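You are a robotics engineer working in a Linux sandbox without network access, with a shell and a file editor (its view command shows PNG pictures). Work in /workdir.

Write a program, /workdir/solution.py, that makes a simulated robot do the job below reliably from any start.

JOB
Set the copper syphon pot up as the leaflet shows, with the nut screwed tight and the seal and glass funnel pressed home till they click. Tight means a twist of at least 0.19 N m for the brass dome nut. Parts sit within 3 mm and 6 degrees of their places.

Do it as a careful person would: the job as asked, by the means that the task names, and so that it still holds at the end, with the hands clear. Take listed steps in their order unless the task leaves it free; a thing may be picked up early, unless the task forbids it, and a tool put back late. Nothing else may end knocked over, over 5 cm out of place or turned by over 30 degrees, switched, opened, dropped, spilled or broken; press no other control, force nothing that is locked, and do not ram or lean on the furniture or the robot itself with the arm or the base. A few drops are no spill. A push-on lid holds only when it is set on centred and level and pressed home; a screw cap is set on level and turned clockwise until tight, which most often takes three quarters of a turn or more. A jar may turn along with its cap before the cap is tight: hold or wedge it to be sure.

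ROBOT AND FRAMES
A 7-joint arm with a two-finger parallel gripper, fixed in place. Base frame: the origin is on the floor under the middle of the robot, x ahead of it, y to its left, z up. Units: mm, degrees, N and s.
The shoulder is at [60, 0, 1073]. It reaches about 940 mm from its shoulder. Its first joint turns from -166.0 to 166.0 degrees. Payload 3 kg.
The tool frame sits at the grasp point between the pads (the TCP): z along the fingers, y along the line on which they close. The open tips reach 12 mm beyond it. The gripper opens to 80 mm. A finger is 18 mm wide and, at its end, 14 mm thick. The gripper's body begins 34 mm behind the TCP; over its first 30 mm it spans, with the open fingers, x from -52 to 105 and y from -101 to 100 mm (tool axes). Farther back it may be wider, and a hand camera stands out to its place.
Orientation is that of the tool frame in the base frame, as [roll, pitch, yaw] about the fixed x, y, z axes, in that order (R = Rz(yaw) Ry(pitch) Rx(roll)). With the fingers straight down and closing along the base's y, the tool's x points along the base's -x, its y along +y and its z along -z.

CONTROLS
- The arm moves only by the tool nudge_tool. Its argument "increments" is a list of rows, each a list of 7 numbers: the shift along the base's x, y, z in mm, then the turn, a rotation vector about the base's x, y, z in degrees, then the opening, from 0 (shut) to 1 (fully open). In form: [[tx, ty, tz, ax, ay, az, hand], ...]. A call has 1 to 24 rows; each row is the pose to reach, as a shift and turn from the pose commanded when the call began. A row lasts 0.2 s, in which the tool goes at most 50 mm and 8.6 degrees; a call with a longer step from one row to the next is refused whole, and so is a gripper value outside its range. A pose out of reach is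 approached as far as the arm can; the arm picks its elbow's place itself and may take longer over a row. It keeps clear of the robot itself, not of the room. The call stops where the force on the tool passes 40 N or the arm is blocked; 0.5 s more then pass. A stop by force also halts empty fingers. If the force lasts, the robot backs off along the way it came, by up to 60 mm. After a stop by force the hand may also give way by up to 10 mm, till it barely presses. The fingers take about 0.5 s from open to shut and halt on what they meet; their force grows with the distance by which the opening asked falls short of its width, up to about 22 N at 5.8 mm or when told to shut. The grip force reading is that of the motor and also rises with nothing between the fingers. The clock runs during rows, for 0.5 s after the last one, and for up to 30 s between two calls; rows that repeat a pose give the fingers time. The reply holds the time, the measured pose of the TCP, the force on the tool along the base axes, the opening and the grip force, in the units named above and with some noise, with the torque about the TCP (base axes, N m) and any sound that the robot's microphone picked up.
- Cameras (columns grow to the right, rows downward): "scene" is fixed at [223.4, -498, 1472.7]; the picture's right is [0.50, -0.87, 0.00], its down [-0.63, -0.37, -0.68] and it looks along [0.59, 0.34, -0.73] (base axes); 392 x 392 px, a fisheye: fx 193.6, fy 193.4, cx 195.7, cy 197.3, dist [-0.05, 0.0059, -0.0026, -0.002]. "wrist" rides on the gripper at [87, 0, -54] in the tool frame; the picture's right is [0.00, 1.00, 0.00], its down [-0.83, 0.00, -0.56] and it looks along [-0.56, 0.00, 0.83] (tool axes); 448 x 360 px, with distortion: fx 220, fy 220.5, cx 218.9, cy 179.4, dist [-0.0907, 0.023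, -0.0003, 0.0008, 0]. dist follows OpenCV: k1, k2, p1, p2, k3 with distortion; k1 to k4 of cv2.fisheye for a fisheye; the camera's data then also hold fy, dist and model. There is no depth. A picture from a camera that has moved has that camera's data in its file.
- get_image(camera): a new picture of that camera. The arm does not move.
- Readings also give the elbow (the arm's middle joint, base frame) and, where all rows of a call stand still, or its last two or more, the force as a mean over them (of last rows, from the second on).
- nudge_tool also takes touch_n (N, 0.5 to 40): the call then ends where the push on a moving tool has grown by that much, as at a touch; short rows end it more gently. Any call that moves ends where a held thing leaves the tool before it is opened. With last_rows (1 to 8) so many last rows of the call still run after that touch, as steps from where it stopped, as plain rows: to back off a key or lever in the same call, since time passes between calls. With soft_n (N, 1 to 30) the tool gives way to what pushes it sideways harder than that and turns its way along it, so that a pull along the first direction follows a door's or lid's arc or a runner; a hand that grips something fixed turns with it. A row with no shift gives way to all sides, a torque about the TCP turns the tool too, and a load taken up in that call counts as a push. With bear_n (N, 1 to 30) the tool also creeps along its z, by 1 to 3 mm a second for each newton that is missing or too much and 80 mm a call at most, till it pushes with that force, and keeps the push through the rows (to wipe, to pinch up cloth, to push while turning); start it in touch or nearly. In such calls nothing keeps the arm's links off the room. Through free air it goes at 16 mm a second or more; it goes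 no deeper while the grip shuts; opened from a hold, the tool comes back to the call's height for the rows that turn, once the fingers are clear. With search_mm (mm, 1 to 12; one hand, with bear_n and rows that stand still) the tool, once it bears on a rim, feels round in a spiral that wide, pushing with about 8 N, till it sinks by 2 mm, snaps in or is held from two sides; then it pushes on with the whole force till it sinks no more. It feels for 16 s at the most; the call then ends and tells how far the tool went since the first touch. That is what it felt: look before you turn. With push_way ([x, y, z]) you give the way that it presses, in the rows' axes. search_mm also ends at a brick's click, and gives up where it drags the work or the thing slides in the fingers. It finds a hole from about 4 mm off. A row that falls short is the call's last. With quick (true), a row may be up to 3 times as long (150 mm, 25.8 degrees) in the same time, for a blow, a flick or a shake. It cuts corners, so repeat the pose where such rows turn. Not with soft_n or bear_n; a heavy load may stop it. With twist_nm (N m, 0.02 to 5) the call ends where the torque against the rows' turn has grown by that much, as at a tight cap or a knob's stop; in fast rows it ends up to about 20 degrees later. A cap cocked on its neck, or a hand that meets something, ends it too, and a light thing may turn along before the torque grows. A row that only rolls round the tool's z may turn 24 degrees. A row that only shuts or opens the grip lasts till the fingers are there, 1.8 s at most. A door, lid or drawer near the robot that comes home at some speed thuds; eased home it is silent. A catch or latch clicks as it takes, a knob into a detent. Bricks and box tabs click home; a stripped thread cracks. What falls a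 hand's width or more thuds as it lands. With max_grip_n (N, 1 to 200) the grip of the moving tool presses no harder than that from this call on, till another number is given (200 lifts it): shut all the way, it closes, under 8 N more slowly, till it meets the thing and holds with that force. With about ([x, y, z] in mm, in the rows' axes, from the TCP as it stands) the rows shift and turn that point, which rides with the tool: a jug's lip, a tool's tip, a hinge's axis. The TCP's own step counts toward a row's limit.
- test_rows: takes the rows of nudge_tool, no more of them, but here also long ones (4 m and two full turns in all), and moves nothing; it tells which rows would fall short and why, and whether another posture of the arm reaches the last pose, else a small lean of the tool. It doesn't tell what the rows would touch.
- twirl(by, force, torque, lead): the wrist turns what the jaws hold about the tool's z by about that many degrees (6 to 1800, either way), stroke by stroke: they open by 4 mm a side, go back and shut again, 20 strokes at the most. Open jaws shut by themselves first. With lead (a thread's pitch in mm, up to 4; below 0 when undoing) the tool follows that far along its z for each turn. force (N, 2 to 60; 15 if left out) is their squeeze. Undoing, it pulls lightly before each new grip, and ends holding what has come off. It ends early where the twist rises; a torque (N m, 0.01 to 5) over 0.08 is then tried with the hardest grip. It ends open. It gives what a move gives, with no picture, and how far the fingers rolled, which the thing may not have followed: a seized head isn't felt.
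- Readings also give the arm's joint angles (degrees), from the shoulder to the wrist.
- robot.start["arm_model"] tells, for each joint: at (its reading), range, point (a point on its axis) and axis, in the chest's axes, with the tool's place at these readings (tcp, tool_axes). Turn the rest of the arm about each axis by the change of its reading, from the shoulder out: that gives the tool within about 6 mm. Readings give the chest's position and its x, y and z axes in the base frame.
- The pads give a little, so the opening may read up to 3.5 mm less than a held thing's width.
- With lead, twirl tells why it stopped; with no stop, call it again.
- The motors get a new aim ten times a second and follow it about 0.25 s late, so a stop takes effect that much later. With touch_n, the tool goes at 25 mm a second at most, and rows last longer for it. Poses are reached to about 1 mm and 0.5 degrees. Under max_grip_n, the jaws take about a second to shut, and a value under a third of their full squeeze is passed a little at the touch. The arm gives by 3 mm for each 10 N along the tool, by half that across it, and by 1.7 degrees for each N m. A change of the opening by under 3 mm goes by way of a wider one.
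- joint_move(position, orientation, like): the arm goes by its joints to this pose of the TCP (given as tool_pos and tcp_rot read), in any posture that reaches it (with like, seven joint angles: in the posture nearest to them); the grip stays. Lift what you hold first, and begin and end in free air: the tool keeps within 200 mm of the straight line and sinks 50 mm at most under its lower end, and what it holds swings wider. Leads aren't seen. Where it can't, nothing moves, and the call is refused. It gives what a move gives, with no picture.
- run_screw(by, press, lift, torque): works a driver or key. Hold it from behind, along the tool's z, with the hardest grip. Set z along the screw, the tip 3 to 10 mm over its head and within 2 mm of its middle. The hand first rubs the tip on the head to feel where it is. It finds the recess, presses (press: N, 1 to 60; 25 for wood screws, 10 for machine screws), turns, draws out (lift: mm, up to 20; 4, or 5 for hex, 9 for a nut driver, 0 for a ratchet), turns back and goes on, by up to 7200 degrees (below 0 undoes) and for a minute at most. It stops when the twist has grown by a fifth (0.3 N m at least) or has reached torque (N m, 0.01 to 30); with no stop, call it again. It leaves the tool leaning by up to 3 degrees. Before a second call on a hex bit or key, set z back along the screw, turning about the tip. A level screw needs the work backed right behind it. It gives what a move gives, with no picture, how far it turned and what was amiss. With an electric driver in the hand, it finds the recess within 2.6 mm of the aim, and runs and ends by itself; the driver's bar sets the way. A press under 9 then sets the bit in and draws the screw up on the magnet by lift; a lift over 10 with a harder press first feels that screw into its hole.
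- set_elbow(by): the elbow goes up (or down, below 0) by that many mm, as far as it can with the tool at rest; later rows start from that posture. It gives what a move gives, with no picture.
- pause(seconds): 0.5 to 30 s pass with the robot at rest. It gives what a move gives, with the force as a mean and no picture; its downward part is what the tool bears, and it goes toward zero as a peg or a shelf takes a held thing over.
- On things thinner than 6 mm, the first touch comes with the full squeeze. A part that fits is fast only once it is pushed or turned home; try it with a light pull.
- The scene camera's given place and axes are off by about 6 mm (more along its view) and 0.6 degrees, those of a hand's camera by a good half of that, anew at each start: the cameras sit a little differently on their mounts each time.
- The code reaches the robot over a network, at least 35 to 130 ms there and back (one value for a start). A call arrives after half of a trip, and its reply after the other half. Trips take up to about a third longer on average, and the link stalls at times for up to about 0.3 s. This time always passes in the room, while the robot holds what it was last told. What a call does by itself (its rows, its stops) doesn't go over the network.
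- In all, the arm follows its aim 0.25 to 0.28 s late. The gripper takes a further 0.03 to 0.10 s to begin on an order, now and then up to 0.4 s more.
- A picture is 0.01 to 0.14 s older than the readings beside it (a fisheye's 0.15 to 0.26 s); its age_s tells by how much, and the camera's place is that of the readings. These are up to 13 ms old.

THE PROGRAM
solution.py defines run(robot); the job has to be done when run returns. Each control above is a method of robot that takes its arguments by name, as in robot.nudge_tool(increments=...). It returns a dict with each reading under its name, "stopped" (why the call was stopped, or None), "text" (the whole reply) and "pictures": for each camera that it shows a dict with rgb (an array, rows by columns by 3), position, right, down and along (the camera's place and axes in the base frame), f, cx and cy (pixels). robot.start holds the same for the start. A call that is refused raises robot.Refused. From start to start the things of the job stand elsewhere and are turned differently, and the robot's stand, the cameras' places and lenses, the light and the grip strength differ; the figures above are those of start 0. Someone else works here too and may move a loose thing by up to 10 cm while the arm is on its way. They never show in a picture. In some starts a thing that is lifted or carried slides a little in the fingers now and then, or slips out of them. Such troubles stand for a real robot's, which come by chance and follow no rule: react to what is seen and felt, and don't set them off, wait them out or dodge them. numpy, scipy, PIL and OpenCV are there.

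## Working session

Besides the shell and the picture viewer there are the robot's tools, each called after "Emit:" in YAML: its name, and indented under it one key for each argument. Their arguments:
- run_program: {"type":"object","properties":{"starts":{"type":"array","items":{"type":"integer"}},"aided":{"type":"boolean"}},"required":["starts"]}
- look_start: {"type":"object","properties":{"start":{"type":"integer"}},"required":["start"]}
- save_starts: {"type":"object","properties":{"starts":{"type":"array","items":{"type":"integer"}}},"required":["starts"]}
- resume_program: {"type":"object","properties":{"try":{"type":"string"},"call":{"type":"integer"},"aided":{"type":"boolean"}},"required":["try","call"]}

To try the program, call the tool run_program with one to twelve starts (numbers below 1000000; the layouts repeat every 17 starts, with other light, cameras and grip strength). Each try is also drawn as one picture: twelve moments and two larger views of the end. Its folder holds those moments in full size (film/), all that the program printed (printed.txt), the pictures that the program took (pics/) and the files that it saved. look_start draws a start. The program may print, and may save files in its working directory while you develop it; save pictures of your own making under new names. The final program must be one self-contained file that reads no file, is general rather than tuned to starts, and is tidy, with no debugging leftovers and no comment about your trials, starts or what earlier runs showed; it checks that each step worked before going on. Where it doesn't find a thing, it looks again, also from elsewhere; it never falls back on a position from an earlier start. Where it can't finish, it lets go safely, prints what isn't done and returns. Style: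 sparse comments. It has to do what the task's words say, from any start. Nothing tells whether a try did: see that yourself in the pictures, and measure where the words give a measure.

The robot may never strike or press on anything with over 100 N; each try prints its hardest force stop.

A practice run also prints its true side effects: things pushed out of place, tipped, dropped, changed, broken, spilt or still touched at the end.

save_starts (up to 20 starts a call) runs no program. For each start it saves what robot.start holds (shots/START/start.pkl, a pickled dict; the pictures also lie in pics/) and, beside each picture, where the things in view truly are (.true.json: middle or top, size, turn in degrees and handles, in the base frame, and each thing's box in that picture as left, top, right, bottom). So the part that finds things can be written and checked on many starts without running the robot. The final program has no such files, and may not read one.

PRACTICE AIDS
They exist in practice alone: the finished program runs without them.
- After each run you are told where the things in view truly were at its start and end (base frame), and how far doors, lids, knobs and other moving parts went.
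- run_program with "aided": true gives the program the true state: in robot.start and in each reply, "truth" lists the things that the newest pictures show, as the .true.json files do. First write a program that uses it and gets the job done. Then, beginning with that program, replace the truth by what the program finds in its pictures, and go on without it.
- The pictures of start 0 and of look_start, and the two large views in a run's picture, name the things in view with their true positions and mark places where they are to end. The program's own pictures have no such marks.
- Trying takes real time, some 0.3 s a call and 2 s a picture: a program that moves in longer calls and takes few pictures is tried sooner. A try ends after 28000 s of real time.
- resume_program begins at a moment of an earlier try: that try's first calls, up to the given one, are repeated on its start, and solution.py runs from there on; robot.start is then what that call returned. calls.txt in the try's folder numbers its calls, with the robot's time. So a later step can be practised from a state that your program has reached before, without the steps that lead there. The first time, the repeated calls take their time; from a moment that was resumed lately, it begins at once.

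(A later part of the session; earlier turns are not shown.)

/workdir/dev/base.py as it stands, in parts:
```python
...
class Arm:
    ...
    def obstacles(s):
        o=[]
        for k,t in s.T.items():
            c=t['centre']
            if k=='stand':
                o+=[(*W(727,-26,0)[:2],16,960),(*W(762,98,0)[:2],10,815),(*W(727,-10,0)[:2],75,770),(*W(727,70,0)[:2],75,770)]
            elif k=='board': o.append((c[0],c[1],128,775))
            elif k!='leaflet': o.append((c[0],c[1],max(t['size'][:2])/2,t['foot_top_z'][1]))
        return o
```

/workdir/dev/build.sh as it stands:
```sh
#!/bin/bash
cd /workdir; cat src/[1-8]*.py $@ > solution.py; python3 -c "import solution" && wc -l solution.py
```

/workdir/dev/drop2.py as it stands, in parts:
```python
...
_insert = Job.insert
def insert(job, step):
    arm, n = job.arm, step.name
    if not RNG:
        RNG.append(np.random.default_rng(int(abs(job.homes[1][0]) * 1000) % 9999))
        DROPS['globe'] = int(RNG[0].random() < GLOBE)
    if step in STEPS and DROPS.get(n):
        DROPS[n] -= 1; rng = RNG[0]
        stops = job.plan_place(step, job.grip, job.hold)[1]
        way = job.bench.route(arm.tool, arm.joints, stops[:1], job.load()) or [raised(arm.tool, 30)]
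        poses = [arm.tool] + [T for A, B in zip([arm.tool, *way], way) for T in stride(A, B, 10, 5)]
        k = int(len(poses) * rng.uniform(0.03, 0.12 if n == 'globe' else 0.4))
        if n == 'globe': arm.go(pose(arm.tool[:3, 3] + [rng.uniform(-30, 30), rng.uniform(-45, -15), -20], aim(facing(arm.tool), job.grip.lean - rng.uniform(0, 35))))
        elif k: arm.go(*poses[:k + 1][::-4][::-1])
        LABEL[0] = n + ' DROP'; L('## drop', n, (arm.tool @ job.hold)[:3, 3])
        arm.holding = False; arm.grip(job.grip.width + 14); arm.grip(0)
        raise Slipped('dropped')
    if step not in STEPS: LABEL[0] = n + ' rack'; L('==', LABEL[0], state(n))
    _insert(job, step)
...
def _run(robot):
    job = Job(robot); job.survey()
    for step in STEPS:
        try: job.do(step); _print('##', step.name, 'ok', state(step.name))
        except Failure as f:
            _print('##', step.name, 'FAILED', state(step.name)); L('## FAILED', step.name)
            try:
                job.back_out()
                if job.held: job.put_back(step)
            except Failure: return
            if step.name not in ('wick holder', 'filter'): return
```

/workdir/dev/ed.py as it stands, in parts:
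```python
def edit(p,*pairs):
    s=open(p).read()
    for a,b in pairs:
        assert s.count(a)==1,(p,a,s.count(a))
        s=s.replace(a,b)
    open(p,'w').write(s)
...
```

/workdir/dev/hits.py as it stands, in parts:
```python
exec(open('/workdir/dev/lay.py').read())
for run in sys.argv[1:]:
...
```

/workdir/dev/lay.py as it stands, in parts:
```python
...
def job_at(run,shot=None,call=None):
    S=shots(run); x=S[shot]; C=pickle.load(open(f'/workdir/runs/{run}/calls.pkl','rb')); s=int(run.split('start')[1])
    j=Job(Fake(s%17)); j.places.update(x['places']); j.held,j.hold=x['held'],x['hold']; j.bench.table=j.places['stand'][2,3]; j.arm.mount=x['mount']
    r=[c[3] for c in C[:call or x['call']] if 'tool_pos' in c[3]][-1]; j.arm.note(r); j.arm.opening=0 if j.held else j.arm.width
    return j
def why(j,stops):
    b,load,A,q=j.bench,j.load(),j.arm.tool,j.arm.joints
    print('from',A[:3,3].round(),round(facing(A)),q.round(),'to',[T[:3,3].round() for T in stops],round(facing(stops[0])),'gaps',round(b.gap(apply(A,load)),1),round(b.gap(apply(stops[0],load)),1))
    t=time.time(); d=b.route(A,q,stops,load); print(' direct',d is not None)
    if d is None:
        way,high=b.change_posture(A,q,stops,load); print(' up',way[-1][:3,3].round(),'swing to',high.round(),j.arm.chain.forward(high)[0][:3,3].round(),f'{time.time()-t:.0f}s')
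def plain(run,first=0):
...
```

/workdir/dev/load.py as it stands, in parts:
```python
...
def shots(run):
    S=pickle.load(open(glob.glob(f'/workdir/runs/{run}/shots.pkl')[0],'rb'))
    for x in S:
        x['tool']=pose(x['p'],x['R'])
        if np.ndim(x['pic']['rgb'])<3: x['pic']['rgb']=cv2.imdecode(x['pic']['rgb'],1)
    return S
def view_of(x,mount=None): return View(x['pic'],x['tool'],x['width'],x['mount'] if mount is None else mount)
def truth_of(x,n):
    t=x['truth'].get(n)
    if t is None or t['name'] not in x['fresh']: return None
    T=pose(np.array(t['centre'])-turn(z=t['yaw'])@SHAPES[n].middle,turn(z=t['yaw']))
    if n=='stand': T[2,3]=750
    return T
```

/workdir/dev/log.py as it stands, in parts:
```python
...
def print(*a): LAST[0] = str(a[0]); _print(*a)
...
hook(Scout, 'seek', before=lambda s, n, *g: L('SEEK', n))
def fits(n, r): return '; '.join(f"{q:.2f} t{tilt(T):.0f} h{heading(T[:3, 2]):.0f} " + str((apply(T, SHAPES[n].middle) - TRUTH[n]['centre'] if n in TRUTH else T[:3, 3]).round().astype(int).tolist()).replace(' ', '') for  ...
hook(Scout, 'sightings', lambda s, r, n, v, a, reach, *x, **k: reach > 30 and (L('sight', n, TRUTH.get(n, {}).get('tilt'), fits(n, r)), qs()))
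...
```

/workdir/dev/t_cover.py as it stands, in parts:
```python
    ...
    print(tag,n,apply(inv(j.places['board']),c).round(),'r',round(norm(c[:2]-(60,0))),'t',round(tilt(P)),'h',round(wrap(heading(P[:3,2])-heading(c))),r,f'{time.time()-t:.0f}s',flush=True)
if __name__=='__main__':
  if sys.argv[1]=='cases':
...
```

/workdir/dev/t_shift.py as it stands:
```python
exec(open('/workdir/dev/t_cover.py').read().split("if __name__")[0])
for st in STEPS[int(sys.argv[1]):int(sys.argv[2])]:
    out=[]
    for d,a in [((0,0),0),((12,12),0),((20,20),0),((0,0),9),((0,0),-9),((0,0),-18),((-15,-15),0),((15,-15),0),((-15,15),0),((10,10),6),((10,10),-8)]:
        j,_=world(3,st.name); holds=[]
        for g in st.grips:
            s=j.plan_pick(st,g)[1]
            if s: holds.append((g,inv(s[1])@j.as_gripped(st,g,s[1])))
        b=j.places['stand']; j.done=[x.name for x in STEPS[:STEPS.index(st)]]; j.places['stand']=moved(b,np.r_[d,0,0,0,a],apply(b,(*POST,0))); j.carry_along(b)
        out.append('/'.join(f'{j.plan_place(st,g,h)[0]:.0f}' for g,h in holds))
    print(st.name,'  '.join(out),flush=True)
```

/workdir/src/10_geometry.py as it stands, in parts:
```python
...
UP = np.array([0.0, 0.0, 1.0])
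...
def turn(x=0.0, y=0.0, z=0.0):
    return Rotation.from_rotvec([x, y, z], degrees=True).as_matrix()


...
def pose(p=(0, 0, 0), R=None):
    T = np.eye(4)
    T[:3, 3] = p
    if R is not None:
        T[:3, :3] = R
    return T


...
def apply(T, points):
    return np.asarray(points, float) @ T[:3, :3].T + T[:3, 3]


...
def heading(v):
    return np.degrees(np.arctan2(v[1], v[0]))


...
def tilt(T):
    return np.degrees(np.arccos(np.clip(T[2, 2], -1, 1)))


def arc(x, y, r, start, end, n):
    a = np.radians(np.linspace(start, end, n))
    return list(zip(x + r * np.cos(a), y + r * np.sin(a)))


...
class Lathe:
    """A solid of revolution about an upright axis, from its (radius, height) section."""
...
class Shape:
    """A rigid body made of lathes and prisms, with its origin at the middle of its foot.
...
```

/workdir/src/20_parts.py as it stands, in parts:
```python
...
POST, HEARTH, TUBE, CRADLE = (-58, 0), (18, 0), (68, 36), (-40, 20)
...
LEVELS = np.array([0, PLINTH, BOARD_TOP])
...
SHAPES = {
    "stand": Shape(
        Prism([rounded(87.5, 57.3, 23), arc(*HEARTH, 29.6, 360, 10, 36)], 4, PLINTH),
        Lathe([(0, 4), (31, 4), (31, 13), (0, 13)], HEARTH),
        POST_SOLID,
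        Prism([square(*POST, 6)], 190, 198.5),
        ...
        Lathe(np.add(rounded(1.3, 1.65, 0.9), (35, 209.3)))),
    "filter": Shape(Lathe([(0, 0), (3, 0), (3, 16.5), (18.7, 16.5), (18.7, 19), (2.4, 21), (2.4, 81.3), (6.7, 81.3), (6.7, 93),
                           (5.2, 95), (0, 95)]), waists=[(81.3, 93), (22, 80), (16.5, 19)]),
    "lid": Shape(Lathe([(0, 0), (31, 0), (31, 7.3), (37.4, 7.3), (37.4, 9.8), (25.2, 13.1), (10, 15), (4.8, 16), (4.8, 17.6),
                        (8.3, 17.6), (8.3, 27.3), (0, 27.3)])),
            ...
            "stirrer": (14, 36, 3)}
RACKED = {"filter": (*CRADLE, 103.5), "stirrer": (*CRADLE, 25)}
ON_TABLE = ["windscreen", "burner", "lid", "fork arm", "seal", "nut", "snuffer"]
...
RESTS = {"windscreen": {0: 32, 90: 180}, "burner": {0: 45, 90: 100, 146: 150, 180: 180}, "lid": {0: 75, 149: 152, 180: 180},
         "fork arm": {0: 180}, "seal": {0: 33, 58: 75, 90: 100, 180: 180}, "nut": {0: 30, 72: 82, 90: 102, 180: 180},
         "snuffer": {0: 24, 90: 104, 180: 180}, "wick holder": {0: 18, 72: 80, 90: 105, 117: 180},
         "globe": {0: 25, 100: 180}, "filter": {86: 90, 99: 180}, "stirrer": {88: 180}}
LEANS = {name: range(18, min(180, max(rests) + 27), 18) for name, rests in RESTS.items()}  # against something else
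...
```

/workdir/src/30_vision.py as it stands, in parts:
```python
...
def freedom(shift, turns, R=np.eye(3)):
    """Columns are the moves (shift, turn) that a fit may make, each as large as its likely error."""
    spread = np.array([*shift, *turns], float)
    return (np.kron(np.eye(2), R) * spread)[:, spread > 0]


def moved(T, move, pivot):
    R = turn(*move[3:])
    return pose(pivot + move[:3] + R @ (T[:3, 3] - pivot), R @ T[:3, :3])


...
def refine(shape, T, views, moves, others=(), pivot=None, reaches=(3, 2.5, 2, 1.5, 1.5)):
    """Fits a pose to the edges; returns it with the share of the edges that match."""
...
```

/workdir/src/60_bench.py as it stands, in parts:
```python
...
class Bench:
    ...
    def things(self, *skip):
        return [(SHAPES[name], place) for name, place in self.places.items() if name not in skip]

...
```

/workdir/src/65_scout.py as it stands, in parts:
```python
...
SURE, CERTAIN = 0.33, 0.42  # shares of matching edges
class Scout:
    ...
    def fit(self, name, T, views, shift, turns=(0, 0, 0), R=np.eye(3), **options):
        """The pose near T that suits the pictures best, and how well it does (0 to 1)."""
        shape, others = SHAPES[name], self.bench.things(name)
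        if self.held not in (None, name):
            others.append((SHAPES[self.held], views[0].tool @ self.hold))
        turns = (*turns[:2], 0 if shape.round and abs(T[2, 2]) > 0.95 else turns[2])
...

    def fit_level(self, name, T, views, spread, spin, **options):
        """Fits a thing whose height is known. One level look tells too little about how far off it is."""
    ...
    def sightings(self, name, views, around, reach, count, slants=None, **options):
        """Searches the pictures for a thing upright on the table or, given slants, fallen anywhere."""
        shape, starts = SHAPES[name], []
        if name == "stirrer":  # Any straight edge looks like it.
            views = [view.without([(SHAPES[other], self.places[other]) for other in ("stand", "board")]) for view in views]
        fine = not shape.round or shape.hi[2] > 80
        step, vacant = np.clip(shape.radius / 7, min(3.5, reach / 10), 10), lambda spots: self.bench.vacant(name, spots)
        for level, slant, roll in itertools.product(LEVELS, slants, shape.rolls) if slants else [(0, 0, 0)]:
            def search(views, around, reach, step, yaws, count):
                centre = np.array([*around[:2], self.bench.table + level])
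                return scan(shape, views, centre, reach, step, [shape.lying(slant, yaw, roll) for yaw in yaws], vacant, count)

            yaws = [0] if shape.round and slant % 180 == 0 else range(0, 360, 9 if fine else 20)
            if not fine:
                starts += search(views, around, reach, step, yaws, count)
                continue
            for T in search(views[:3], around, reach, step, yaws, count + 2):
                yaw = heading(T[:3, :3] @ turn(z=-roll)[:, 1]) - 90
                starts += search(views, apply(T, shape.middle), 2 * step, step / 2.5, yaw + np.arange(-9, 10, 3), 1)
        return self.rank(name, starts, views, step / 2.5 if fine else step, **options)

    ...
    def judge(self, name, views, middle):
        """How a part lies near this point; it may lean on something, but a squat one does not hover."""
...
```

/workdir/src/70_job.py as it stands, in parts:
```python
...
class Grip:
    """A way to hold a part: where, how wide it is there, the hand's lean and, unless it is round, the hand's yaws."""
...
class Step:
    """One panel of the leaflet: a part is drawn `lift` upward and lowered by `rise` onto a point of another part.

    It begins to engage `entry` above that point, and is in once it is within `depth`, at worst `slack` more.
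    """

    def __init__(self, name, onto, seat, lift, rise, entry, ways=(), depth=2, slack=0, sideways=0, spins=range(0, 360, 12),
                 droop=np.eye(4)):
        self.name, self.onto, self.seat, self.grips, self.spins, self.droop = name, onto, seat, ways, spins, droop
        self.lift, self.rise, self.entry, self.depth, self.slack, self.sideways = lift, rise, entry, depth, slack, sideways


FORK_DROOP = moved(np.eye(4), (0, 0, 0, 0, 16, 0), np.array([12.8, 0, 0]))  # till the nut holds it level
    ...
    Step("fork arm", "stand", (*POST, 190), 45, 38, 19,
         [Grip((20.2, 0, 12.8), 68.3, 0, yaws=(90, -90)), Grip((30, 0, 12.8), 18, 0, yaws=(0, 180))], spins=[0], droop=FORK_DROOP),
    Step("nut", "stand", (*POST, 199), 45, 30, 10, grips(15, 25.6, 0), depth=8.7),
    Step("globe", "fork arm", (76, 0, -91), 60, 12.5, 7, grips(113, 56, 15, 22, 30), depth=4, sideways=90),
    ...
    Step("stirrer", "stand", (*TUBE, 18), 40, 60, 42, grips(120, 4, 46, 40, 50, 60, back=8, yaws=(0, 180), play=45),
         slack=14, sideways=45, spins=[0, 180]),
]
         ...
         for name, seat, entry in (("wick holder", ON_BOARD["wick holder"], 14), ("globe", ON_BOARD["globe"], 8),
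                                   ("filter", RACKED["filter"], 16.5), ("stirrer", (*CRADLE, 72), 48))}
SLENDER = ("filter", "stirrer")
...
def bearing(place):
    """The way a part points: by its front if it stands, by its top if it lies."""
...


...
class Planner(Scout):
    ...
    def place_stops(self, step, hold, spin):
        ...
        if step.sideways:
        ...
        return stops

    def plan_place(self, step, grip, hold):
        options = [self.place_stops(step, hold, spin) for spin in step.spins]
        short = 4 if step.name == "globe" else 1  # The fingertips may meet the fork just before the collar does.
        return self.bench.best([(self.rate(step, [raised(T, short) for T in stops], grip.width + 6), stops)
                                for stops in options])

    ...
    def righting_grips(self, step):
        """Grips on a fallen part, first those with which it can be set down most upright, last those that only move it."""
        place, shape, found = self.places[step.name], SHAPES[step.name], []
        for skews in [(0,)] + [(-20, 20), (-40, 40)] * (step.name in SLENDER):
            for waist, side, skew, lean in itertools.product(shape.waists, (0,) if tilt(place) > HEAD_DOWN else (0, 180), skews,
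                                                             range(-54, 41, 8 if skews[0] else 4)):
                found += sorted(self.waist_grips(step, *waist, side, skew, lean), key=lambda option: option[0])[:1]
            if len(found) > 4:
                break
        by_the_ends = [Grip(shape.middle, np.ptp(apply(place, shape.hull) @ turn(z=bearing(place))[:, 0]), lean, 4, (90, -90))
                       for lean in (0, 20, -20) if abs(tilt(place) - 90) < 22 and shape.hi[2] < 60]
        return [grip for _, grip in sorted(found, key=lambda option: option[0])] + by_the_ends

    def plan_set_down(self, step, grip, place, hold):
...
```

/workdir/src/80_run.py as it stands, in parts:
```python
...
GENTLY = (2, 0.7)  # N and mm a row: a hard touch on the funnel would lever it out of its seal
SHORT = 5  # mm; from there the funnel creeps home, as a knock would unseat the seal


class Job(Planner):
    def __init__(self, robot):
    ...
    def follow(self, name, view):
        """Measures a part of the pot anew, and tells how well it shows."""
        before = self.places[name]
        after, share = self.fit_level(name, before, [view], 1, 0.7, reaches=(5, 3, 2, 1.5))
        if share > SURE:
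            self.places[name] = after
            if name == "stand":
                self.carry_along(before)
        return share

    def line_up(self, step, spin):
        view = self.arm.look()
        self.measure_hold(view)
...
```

```bash
cd /workdir && cat > dev/t_filter.py <<'E'
exec(open('/workdir/dev/lay.py').read())
old=SHAPES['filter']
def mk(r=18.6,lo=14.6,hi=21.2,c=2.8,rod=2.15,pin=2.8,tip=2,kr=6.7,k0=81.3):
    rim=arc(r-c,lo+c,c,-90,0,4)+arc(r-c,hi-c,c,0,90,4)
    return Shape(Lathe([(0,0),(pin-tip*.6,0),(pin,tip+.01),(pin,lo)]+rim+[(rod,hi),(rod,k0),(kr,k0),(kr,93),(5.2,95),(0,95)]))
LY=[];UPR=[]
for s,ids,t,h in ((129,(57,58),99,-48),(133,(61,62),107,177),(136,(66,67),99,-160),(128,(61,62,63),85,60),(130,(70,71),90,50)):
    run=f'049_start{s}'; S=shots(run); j=job_at(run,ids[-1]); V=[view_of(S[i]) for i in ids]; oth=j.bench.things('filter')
    R=turn(z=h)@turn(y=t); best=(None,0)
    for dh in (-8,0,8):
      R=turn(z=h+dh)@turn(y=t); T=pose(np.array(S[ids[-1]]['truth']['filter']['centre'])-R@old.middle,R)
      best=max(best,refine(mk(),T,V,freedom((3,3,3),(6,6,6)),oth,reaches=(8,6,4,3,2,1.5)),key=lambda o:o[1])
    LY.append((V,best[0],oth,freedom((1,1,1),(2,2,2))))
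    print(s,tilt(best[0]),heading(best[0][:3,2]),best[1],apply(best[0],old.middle)-S[ids[-1]]['truth']['filter']['centre'])
for run in sorted(glob.glob('runs/045_*'))[:8]:
    run=run[5:]; S=shots(run)
    for i,x in enumerate(S):
        if x['name'].startswith('filter'):
            T=truth_of(x,'filter')
            if T is not None and x['truth']['filter']['tilt']<3:
                T[2,3]=x['truth']['filter']['foot_top_z'][0]
                UPR.append(([view_of(x)],T,[(SHAPES[n],p) for n,p in x['places'].items() if n!='filter'],freedom((2,2,0),(0,0,0)),'held' if x['held'] else x['name'][7:]))
def ev(sh,D): 
    o=[refine(sh,d[1],d[0],d[3],d[2]) for d in D]
    return np.array([q for _,q in o]),np.array([(T-d[1])[:3,3]@turn(z=heading(d[1][:3,3]-d[0][0].eye))[:,0] for (T,_),d in zip(o,D)])
def rep(n,sh):
    a=ev(sh,LY)[0]; b,e=ev(sh,UPR); k=np.array([d[4] for d in UPR])
    print(n,'lying',a,' '.join(f'{m} {b[k==m].mean():.2f}/{b[k==m].min():.2f} e{e[k==m].mean():.1f}±{e[k==m].std():.1f}' for m in sorted(set(k))),flush=True); return a.mean()+b.mean()
if __name__=='__main__':
    rep('old',old); P=dict(r=18.6,lo=14.6,hi=21.2,c=2.8,rod=2.15,pin=2.8,tip=2,kr=6.7,k0=81.3); st=dict(r=.3,lo=.7,hi=.7,c=.5,rod=.2,pin=.25,tip=1.5,kr=.25,k0=.7)
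    best=rep('new',mk(**P))
    for it in range(2):
        for k in P:
            for sg in (1,-1):
                Q=dict(P); Q[k]=round(Q[k]+sg*st[k],2)
                if Q['hi']-Q['lo']<2*Q['c']+.05 or Q['tip']<0: continue
                sh=mk(**Q); r=ev(sh,LY)[0].mean()+ev(sh,UPR)[0].mean()
                if r>best: best,P=r,Q; break
        print(P); rep('opt',mk(**P))
E
timeout 560 python3 dev/t_filter.py
```

```text
129 99.5104255541191 -48.50189385839951 0.7022980670868513 [ 0.24 -0.28  1.29]
133 107.14644484488619 177.66236017088522 0.6844533393594926 [-0.72 -0.32  2.27]
136 99.33033506616002 -160.0950135865579 0.6614372807115052 [0.36 0.72 0.78]
128 85.10522280422155 58.84798726852706 0.6636499379309172 [-0.14 -0.76  0.28]
130 89.82396941352279 50.223140552062056 0.633586155761372 [ 0.06 -0.44  0.73]
old lying [0.52 0.5  0.58 0.45 0.43] held 0.65/0.47 e0.4±0.5 pick 0.78/0.75 e0.3±0.3 place 0.70/0.65 e0.5±0.4
new lying [0.71 0.68 0.66 0.66 0.63] held 0.67/0.54 e0.2±0.5 pick 0.81/0.79 e0.4±0.3 place 0.71/0.65 e0.4±0.3
{'r': 18.6, 'lo': 14.6, 'hi': 21.2, 'c': 2.8, 'rod': 2.35, 'pin': 2.8, 'tip': 2, 'kr': 6.7, 'k0': 80.6}
opt lying [0.66 0.69 0.7  0.65 0.58] held 0.71/0.54 e0.4±0.5 pick 0.81/0.78 e0.5±0.3 place 0.72/0.68 e0.6±0.3
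{'r': 18.6, 'lo': 14.6, 'hi': 21.2, 'c': 2.8, 'rod': 2.35, 'pin': 2.8, 'tip': 3.5, 'kr': 6.7, 'k0': 80.6}
opt lying [0.65 0.69 0.69 0.65 0.59] held 0.71/0.54 e0.4±0.5 pick 0.81/0.78 e0.5±0.3 place 0.72/0.68 e0.6±0.3
```

```bash
cd /workdir && cat > /tmp/e.py <<'E'
exec(open('dev/ed.py').read())
edit('src/20_parts.py',
('''    "filter": Shape(Lathe([(0, 0), (3, 0), (3, 16.5), (18.7, 16.5), (18.7, 19), (2.4, 21), (2.4, 81.3), (6.7, 81.3), (6.7, 93),
                           (5.2, 95), (0, 95)]), waists=[(81.3, 93), (22, 80), (16.5, 19)]),
''','''    "filter": Shape(Lathe([(0, 0), (1.6, 0), (2.8, 2), (2.8, 14.6), *arc(15.8, 17.4, 2.8, -90, 0, 4),
                           *arc(15.8, 18.4, 2.8, 0, 90, 4), (2.2, 21.2), (2.2, 81), (6.7, 81), (6.7, 93), (5.2, 95), (0, 95)]),
                    waists=[(81.3, 93), (23, 80), (16.5, 19.3)]),
'''),
('"filter": (*CRADLE, 103.5)','"filter": (*CRADLE, 105.4)'),
('"filter": {86: 90, 99: 180}','"filter": {0: 8, 86: 90, 99: 180}'))
edit('src/70_job.py',('RACKED["filter"], 16.5)','RACKED["filter"], 14.6)'))
E
python3 /tmp/e.py; cat > dev/t_judge4.py <<'E'
exec(open('/workdir/dev/lay.py').read())
def f(r,c): return '; '.join(f"{q:.2f} t{tilt(T):.0f} h{heading(T[:3, 2]):.0f} " + str((apply(T, SHAPES['filter'].middle) - c).round().astype(int).tolist()).replace(' ', '') for q, T in r[:5])
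for s,far,ids in ((128,(59,60),(61,62)),(130,(68,69),(70,71)),(133,(59,60),(61,62)),(134,(54,55),None)):
    run=f'049_start{s}'; S=shots(run); j=job_at(run,far[-1]); V=[view_of(S[i]) for i in far]; c=np.array(S[far[-1]]['truth']['filter']['centre'])
    t=time.time(); r=j.sightings('filter',V,c+[30,30,0],160,4,RESTS['filter']); print(s,'far',f(r,c),f'{time.time()-t:.0f}s')
    if ids:
        t=time.time(); r=j.judge('filter',[view_of(S[i]) for i in ids],apply(r[0][1],SHAPES['filter'].middle)); print('   judge',f(r,c),f'{time.time()-t:.0f}s',flush=True)
E
python3 dev/t_judge4.py
```

```text
128 far 0.42 t99 h53 [-6,-1,10]; 0.35 t86 h65 [-10,-7,17]; 0.31 t86 h-24 [14,-29,-3]; 0.30 t86 h174 [50,26,17]; 0.29 t0 h0 [18,64,44] 5s
   judge 0.30 t99 h71 [7,-3,10]; 0.28 t96 h68 [6,-3,9]; 0.26 t86 h166 [-28,-11,-3]; 0.26 t81 h169 [-27,-11,-5]; 0.24 t72 h170 [-28,-13,1] 3s
130 far 0.35 t99 h53 [-6,-4,12]; 0.32 t86 h170 [-78,87,19]; 0.32 t99 h-14 [-2,-36,-8]; 0.31 t86 h-28 [-121,34,-1]; 0.31 t86 h179 [-76,13,-1] 5s
   judge 0.54 t90 h50 [0,0,1]; 0.30 t91 h50 [-2,3,8]; 0.27 t99 h156 [-28,-11,-8]; 0.27 t99 h55 [-2,-3,12]; 0.25 t86 h160 [-30,-8,-1] 3s
133 far 0.53 t99 h-180 [-2,-1,5]; 0.38 t86 h-170 [-1,-6,12]; 0.29 t86 h153 [123,-17,32]; 0.27 t99 h-94 [-31,-30,5]; 0.26 t86 h1 [-9,-7,12] 4s
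   judge 0.61 t107 h178 [-1,0,2]; 0.61 t107 h178 [-1,0,2]; 0.41 t99 h-178 [0,-2,5]; 0.38 t107 h178 [5,-1,4]; 0.36 t100 h-179 [-1,-3,7] 2s
134 far 0.78 t0 h0 [1,-1,0]; 0.29 t86 h59 [-37,64,-46]; 0.28 t86 h160 [68,-24,-26]; 0.28 t86 h158 [96,-69,-46]; 0.27 t86 h-36 [127,26,-26] 4s
```

```bash
cd /workdir && cat > /tmp/e.py <<'E'
exec(open('dev/ed.py').read())
edit('src/65_scout.py',
('''        step, vacant = np.clip(shape.radius / 7, min(3.5, reach / 10), 10), lambda spots: self.bench.vacant(name, spots)
''','''        step = np.clip(shape.radius / 7, min(3.5, reach / 10), 10)
        ledges = LEVELS if name == "filter" else [0]  # On its disc, it can reach over an edge.

        def vacant(spots):
            return np.any([self.bench.vacant(name, spots + ledge * UP) for ledge in ledges], 0)

'''))
edit('src/70_job.py',
('''    It begins to engage `entry` above that point, and is in once it is within `depth`, at worst `slack` more.
    """

    def __init__(self, name, onto, seat, lift, rise, entry, ways=(), depth=2, slack=0, sideways=0, spins=range(0, 360, 12),
                 droop=np.eye(4)):
        self.name, self.onto, self.seat, self.grips, self.spins, self.droop = name, onto, seat, ways, spins, droop
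''','''    It begins to engage `entry` above that point, and is in once it is within `depth`, at worst `slack` more.
    `spins` are the ways it may be turned there, each with its cost.
    """

    def __init__(self, name, onto, seat, lift, rise, entry, ways=(), depth=2, slack=0, sideways=0, spins=None, droop=np.eye(4)):
        self.name, self.onto, self.seat, self.grips, self.droop = name, onto, seat, ways, droop
        self.spins = spins or dict.fromkeys(range(0, 360, 12), 0)
'''),
('''yaws=(0, 180))], spins=[0], droop=FORK_DROOP),''','''yaws=(0, 180))],
         spins={0: 0}, droop=FORK_DROOP),'''),
('spins=[0, 180])','spins={0: 0, 180: 0, 165: 1000, 195: 1000, 150: 1200, 210: 1200})'),
('''        options = [self.place_stops(step, hold, spin) for spin in step.spins]
''','''        options = [(self.place_stops(step, hold, spin), spent) for spin, spent in step.spins.items()]
'''),
('''grip.width + 6), stops)
                                for stops in options])''','''grip.width + 6, spent), stops)
                                for stops, spent in options])'''),
('''        by_the_ends = [Grip(shape.middle, np.ptp(apply(place, shape.hull) @ turn(z=bearing(place))[:, 0]), lean, 4, (90, -90))
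                       for lean in (0, 20, -20) if abs(tilt(place) - 90) < 22 and shape.hi[2] < 60]
        return [grip for _, grip in sorted(found, key=lambda option: option[0])] + by_the_ends
''','''        length = np.ptp(apply(place, shape.hull) @ turn(z=bearing(place))[:, 0])
        point, width, back = (18 * UP, 6.6, 17) if step.name == "filter" else (shape.middle, length, 4)  # the filter by its disc
        endways = [Grip(point, width, lean, back, (90, -90)) for lean in (0, 20, -20) if abs(tilt(place) - 90) < 22 and width < 70]
        return [grip for _, grip in sorted(found, key=lambda option: option[0])] + endways
'''))
E
python3 /tmp/e.py; (python3 dev/t_judge4.py; python3 dev/t_shift.py 11 12) > tmp/a.txt 2>&1 & 
grep -n "follow stand" runs/049_start133/log.txt runs/049_start142/log.txt | awk '{q=$NF; if (q<0.55) print}' | cut -c1-150; grep -h "follow stand" runs/04[5]_*/log.txt | awk '{print $NF}' | sort -n | awk '{a[NR]=$1} END {print NR, a[1],a[int(NR*.02)],a[int(NR*.1)],a[int(NR*.25)],a[int(NR*.5)]}'; wait; cat tmp/a.txt
```

```text
runs/049_start133/log.txt:30:[40] follow stand err [0.2, -0.0, 2.6] tilt 0.0/0 yaw -45.0/-45.0 q 0.51
runs/049_start133/log.txt:121:[165] follow stand err [-2.2, -4.2, 2.6] tilt 0.0/0 yaw -46.0/-42.0 q 0.37
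runs/049_start133/log.txt:180:[236] follow stand err [1.5, 1.9, 2.6] tilt 0.0/0 yaw -41.7/-43.0 q 0.53
runs/049_start133/log.txt:191:[250] follow stand err [0.7, -0.1, 2.6] tilt 0.0/0 yaw -42.1/-43.0 q 0.50
runs/049_start133/log.txt:205:[270] follow stand err [1.4, 1.5, 2.6] tilt 0.0/0 yaw -42.0/-43.0 q 0.54
runs/049_start133/log.txt:216:[289] follow stand err [1.2, 1.3, 2.6] tilt 0.0/0 yaw -41.5/-43.0 q 0.50
runs/049_start133/log.txt:223:[298] follow stand err [1.2, 1.3, 2.6] tilt 0.0/0 yaw -41.4/-43.0 q 0.53
runs/049_start133/log.txt:234:[314] follow stand err [1.2, 1.3, 2.6] tilt 0.0/0 yaw -41.4/-43.0 q 0.10
runs/049_start133/log.txt:245:[329] follow stand err [1.5, 1.2, 2.6] tilt 0.0/0 yaw -41.5/-43.0 q 0.38
runs/049_start133/log.txt:287:[389] follow stand err [0.1, -0.2, 2.6] tilt 0.0/0 yaw -42.5/-43.0 q 0.00
runs/049_start133/log.txt:309:[423] follow stand err [0.8, -0.8, 2.6] tilt 0.0/0 yaw -42.6/-43.0 q 0.44
runs/049_start133/log.txt:313:[427] follow stand err [0.6, -0.5, 2.6] tilt 0.0/0 yaw -42.6/-43.0 q 0.51
runs/049_start133/log.txt:320:[437] follow stand err [1.1, -0.3, 2.6] tilt 0.0/0 yaw -42.7/-43.0 q 0.52
runs/049_start133/log.txt:331:[452] follow stand err [1.0, -0.5, 2.6] tilt 0.0/0 yaw -42.6/-43.0 q 0.45
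runs/049_start133/log.txt:338:[459] follow stand err [0.7, 0.0, 2.6] tilt 0.0/0 yaw -42.5/-43.0 q 0.52
runs/049_start142/log.txt:158:[222] follow stand err [7.4, 7.6, 2.6] tilt 0.0/0 yaw -42.8/-52.0 q 0.35
runs/049_start142/log.txt:162:[231] follow stand err [7.6, 7.4, 2.6] tilt 0.0/0 yaw -42.9/-53.0 q 0.45
runs/049_start142/log.txt:167:[240] follow stand err [7.1, 6.3, 2.6] tilt 0.0/0 yaw -43.3/-53.0 q 0.38
runs/049_start142/log.txt:178:[257] follow stand err [7.1, 6.3, 2.6] tilt 0.0/0 yaw -43.3/-53.0 q 0.29
runs/049_start142/log.txt:192:[271] follow stand err [3.3, 2.3, 2.6] tilt 0.0/0 yaw -48.6/-53.0 q 0.40
runs/049_start142/log.txt:196:[275] follow stand err [3.1, 2.3, 2.6] tilt 0.0/0 yaw -49.4/-53.0 q 0.49
runs/049_start142/log.txt:206:[287] follow stand err [2.3, 1.6, 2.6] tilt 0.0/0 yaw -50.3/-53.0 q 0.52
runs/049_start142/log.txt:235:[330] follow stand err [1.4, 0.6, 2.6] tilt 0.0/0 yaw -51.4/-53.0 q 0.30
runs/049_start142/log.txt:243:[344] follow stand err [1.3, 0.6, 2.6] tilt 0.0/0 yaw -51.6/-53.0 q 0.52
runs/049_start142/log.txt:457:[713] follow stand err [-0.3, -0.1, 2.6] tilt 0.0/0 yaw -53.0/-53.0 q 0.00
384 0.00 0.27 0.52 0.58 0.63
128 far 0.70 t86 h59 [1,0,-3]; 0.49 t99 h57 [1,-2,-10]; 0.42 t99 h53 [-6,-1,10]; 0.38 t0 h0 [-35,85,24]; 0.35 t86 h65 [-10,-7,17] 5s
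   judge 0.57 t85 h59 [0,-1,0]; 0.57 t85 h59 [0,-1,0]; 0.44 t88 h59 [0,0,-2]; 0.44 t86 h58 [0,0,-3]; 0.38 t99 h58 [1,1,-10] 5s
130 far 0.63 t86 h52 [1,0,-1]; 0.55 t99 h49 [2,-1,-8]; 0.45 t0 h0 [20,83,26]; 0.38 t99 h-20 [25,-28,-8]; 0.37 t0 h0 [-47,96,26] 6s
   judge 0.54 t90 h50 [0,0,1]; 0.54 t90 h50 [0,0,1]; 0.54 t90 h50 [0,0,1]; 0.54 t90 h50 [0,0,1]; 0.43 t86 h50 [0,0,-1] 4s
133 far 0.53 t99 h-180 [-2,-1,5]; 0.38 t86 h-170 [-1,-6,12]; 0.29 t86 h153 [123,-17,32]; 0.28 t86 h138 [147,21,12]; 0.27 t99 h-94 [-31,-30,5] 5s
   judge 0.61 t107 h178 [-1,0,2]; 0.61 t107 h178 [-1,0,2]; 0.41 t99 h-178 [0,-2,5]; 0.38 t107 h178 [5,-1,4]; 0.36 t100 h-179 [-1,-3,7] 2s
134 far 0.78 t0 h0 [1,-1,0]; 0.48 t0 h0 [110,43,-20]; 0.42 t0 h0 [7,13,-20]; 0.32 t86 h172 [80,-15,-46]; 0.28 t86 h160 [68,-24,-26] 5s
stirrer 11/3/12/14  11/3/11/-8  7/2/-10/-11  -14/-99/-13/-11  12/4/12/15  12/3/13/15  11/3/12/15  11/3/12/13  11/3/12/15  -14/-99/-13/-11  12/4/12/15
```

```bash
cd /workdir && cat > /tmp/e.py <<'E'
exec(open('dev/ed.py').read())
edit('src/65_scout.py',
('''        ledges = LEVELS if name == "filter" else [0]  # On its disc, it can reach over an edge.

        def vacant(spots):
            return np.any([self.bench.vacant(name, spots + ledge * UP) for ledge in ledges], 0)

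''',''),
('''            def search(views,''','''            def vacant(spots):
                ledges = LEVELS if name == "filter" and slant else [0]  # On its disc, it can reach over an edge.
                return np.any([self.bench.vacant(name, spots + ledge * UP) for ledge in ledges], 0)

            def search(views,'''))
edit('src/80_run.py',
('''        after, share = self.fit_level(name, before, [view], 1, 0.7, reaches=(5, 3, 2, 1.5))
        if share > SURE:
''','''        after, share = self.fit_level(name, before, [view], 1, 0.7, reaches=(5, 3, 2, 1.5))
        if name == "stand" and 0.15 < share < 0.56:
            starts = [moved(before, np.r_[x, y, 0, 0, 0, spin], apply(before, (*POST, 0))) for x, y, spin in DRAGS]
            fits = [self.fit_level(name, T, [view], 2, 2, reaches=(6, 4, 3, 2, 1.5)) for T in starts]
            best = max(fits, key=lambda fit: fit[1])
            if best[1] > max(1.1 * share, CERTAIN):
                after, share = best
        if share > SURE:
'''),
('''unseat the seal

''','''unseat the seal
DRAGS = [(0, 0, spin) for spin in (-12, -8, -4, 4, 8)] + [(6, 0, 0), (-6, 0, 0), (0, 6, 0), (0, -6, 0)]  # of the loose stand

'''))
E
python3 /tmp/e.py; cat > dev/t_follow.py <<'E'
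exec(open('/workdir/dev/lay.py').read())
for run in sys.argv[1:]:
    S=shots(run); n=0; tt=0
    for i,x in enumerate(S):
        T=truth_of(x,'stand')
        if x['name'].endswith('place') and T is not None:
            j=job_at(run,i); v=view_of(x); b=j.places['stand']
            a,q0=j.fit_level('stand',b,[v],1,.7,reaches=(5,3,2,1.5))
            if .15<q0<.56:
                t=time.time(); q=j.follow('stand',v); tt+=time.time()-t; n+=1
                e=lambda A: f"{(apply(A,SHAPES['stand'].middle)-apply(T,SHAPES['stand'].middle))[:2].round(1)} {heading(A[:3,0])-heading(T[:3,0]):.1f}"
                if q!=q0: print('  ',i,x['name'],f'{q0:.2f}',e(a),'->',f'{q:.2f}',e(j.places['stand']))
    print(run,n,f'{tt:.0f}s',flush=True)
E
python3 dev/t_follow.py 049_start133 049_start142 $(ls runs | grep ^045 | head -4) > tmp/a.txt & python3 dev/t_follow.py $(ls runs | grep ^045 | tail -8) > tmp/b.txt; wait; cat tmp/a.txt tmp/b.txt
```

```text
   27 fork arm place 0.37 [-2.2 -4.2] -4.0 -> 0.54 [ 0.5 -0.4] -0.0
   48 seal place 0.50 [1.2 1.3] 1.5 -> 0.56 [ 0.4 -0.4] 0.4
   49 seal place 0.53 [1.2 1.3] 1.6 -> 0.59 [ 0.3 -0.2] 0.5
   54 funnel place 0.38 [1.5 1.2] 1.5 -> 0.43 [3.9 4.2] 5.2
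049_start133 16 11s
   34 nut place 0.35 [7.4 7.6] 9.2 -> 0.52 [1.6 0.8] 1.1
   35 nut place 0.45 [7.6 7.4] 10.1 -> 0.58 [0.5 0.8] 0.5
   36 nut place 0.38 [7.1 6.3] 9.7 -> 0.61 [0.4 0.1] 0.6
   39 globe place 0.29 [7.  5.7] 9.5 -> 0.57 [-0.5 -1.3] -0.4
   42 globe place 0.40 [3.3 2.3] 4.4 -> 0.55 [-0.1 -0.5] 0.0
   43 globe place 0.49 [3.1 2.3] 3.6 -> 0.62 [-0.2 -0.5] -0.3
   44 globe place 0.53 [2.  1.4] 2.0 -> 0.61 [ 0.1 -0.5] -0.2
   45 globe place 0.52 [2.3 1.6] 2.7 -> 0.59 [-0.1 -0.6] -0.3
049_start142 14 9s
045_start102 6 4s
045_start103 3 2s
045_start104 5 3s
045_start105 3 2s
045_start106 4 3s
045_start107 10 6s
045_start108 5 3s
045_start109 12 8s
045_start110 4 2s
045_start111 5 3s
045_start112 3 2s
   27 fork arm place 0.25 [ 5.4 -3.1] -0.7 -> 0.62 [ 0.7 -0.1] -0.3
045_start113 11 6s
```

```bash
cd /workdir && sed -i 's/if best\[1\] > max(1.1 \* share, CERTAIN):/if best[1] > max(1.1 * share, 0.5):/' src/80_run.py && python3 - <<'E'
exec(open('dev/ed.py').read())
edit('dev/drop2.py',("        way = job.bench","        if stops is None: return _insert(job, step)\n        way = job.bench"),("if step.name not in ('wick holder', 'filter'): return","return"))
E
dev/build.sh && cp solution.py tmp/final_050.py && python3 dev/unused.py; awk 'length>130' solution.py; dev/build.sh dev/log.py dev/drop2.py
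```

```text
1821 solution.py
unused def run
131 1
        endways = [Grip(point, width, lean, back, (90, -90)) for lean in (0, 20, -20) if abs(tilt(place) - 90) < 22 and width < 70]
1939 solution.py
```

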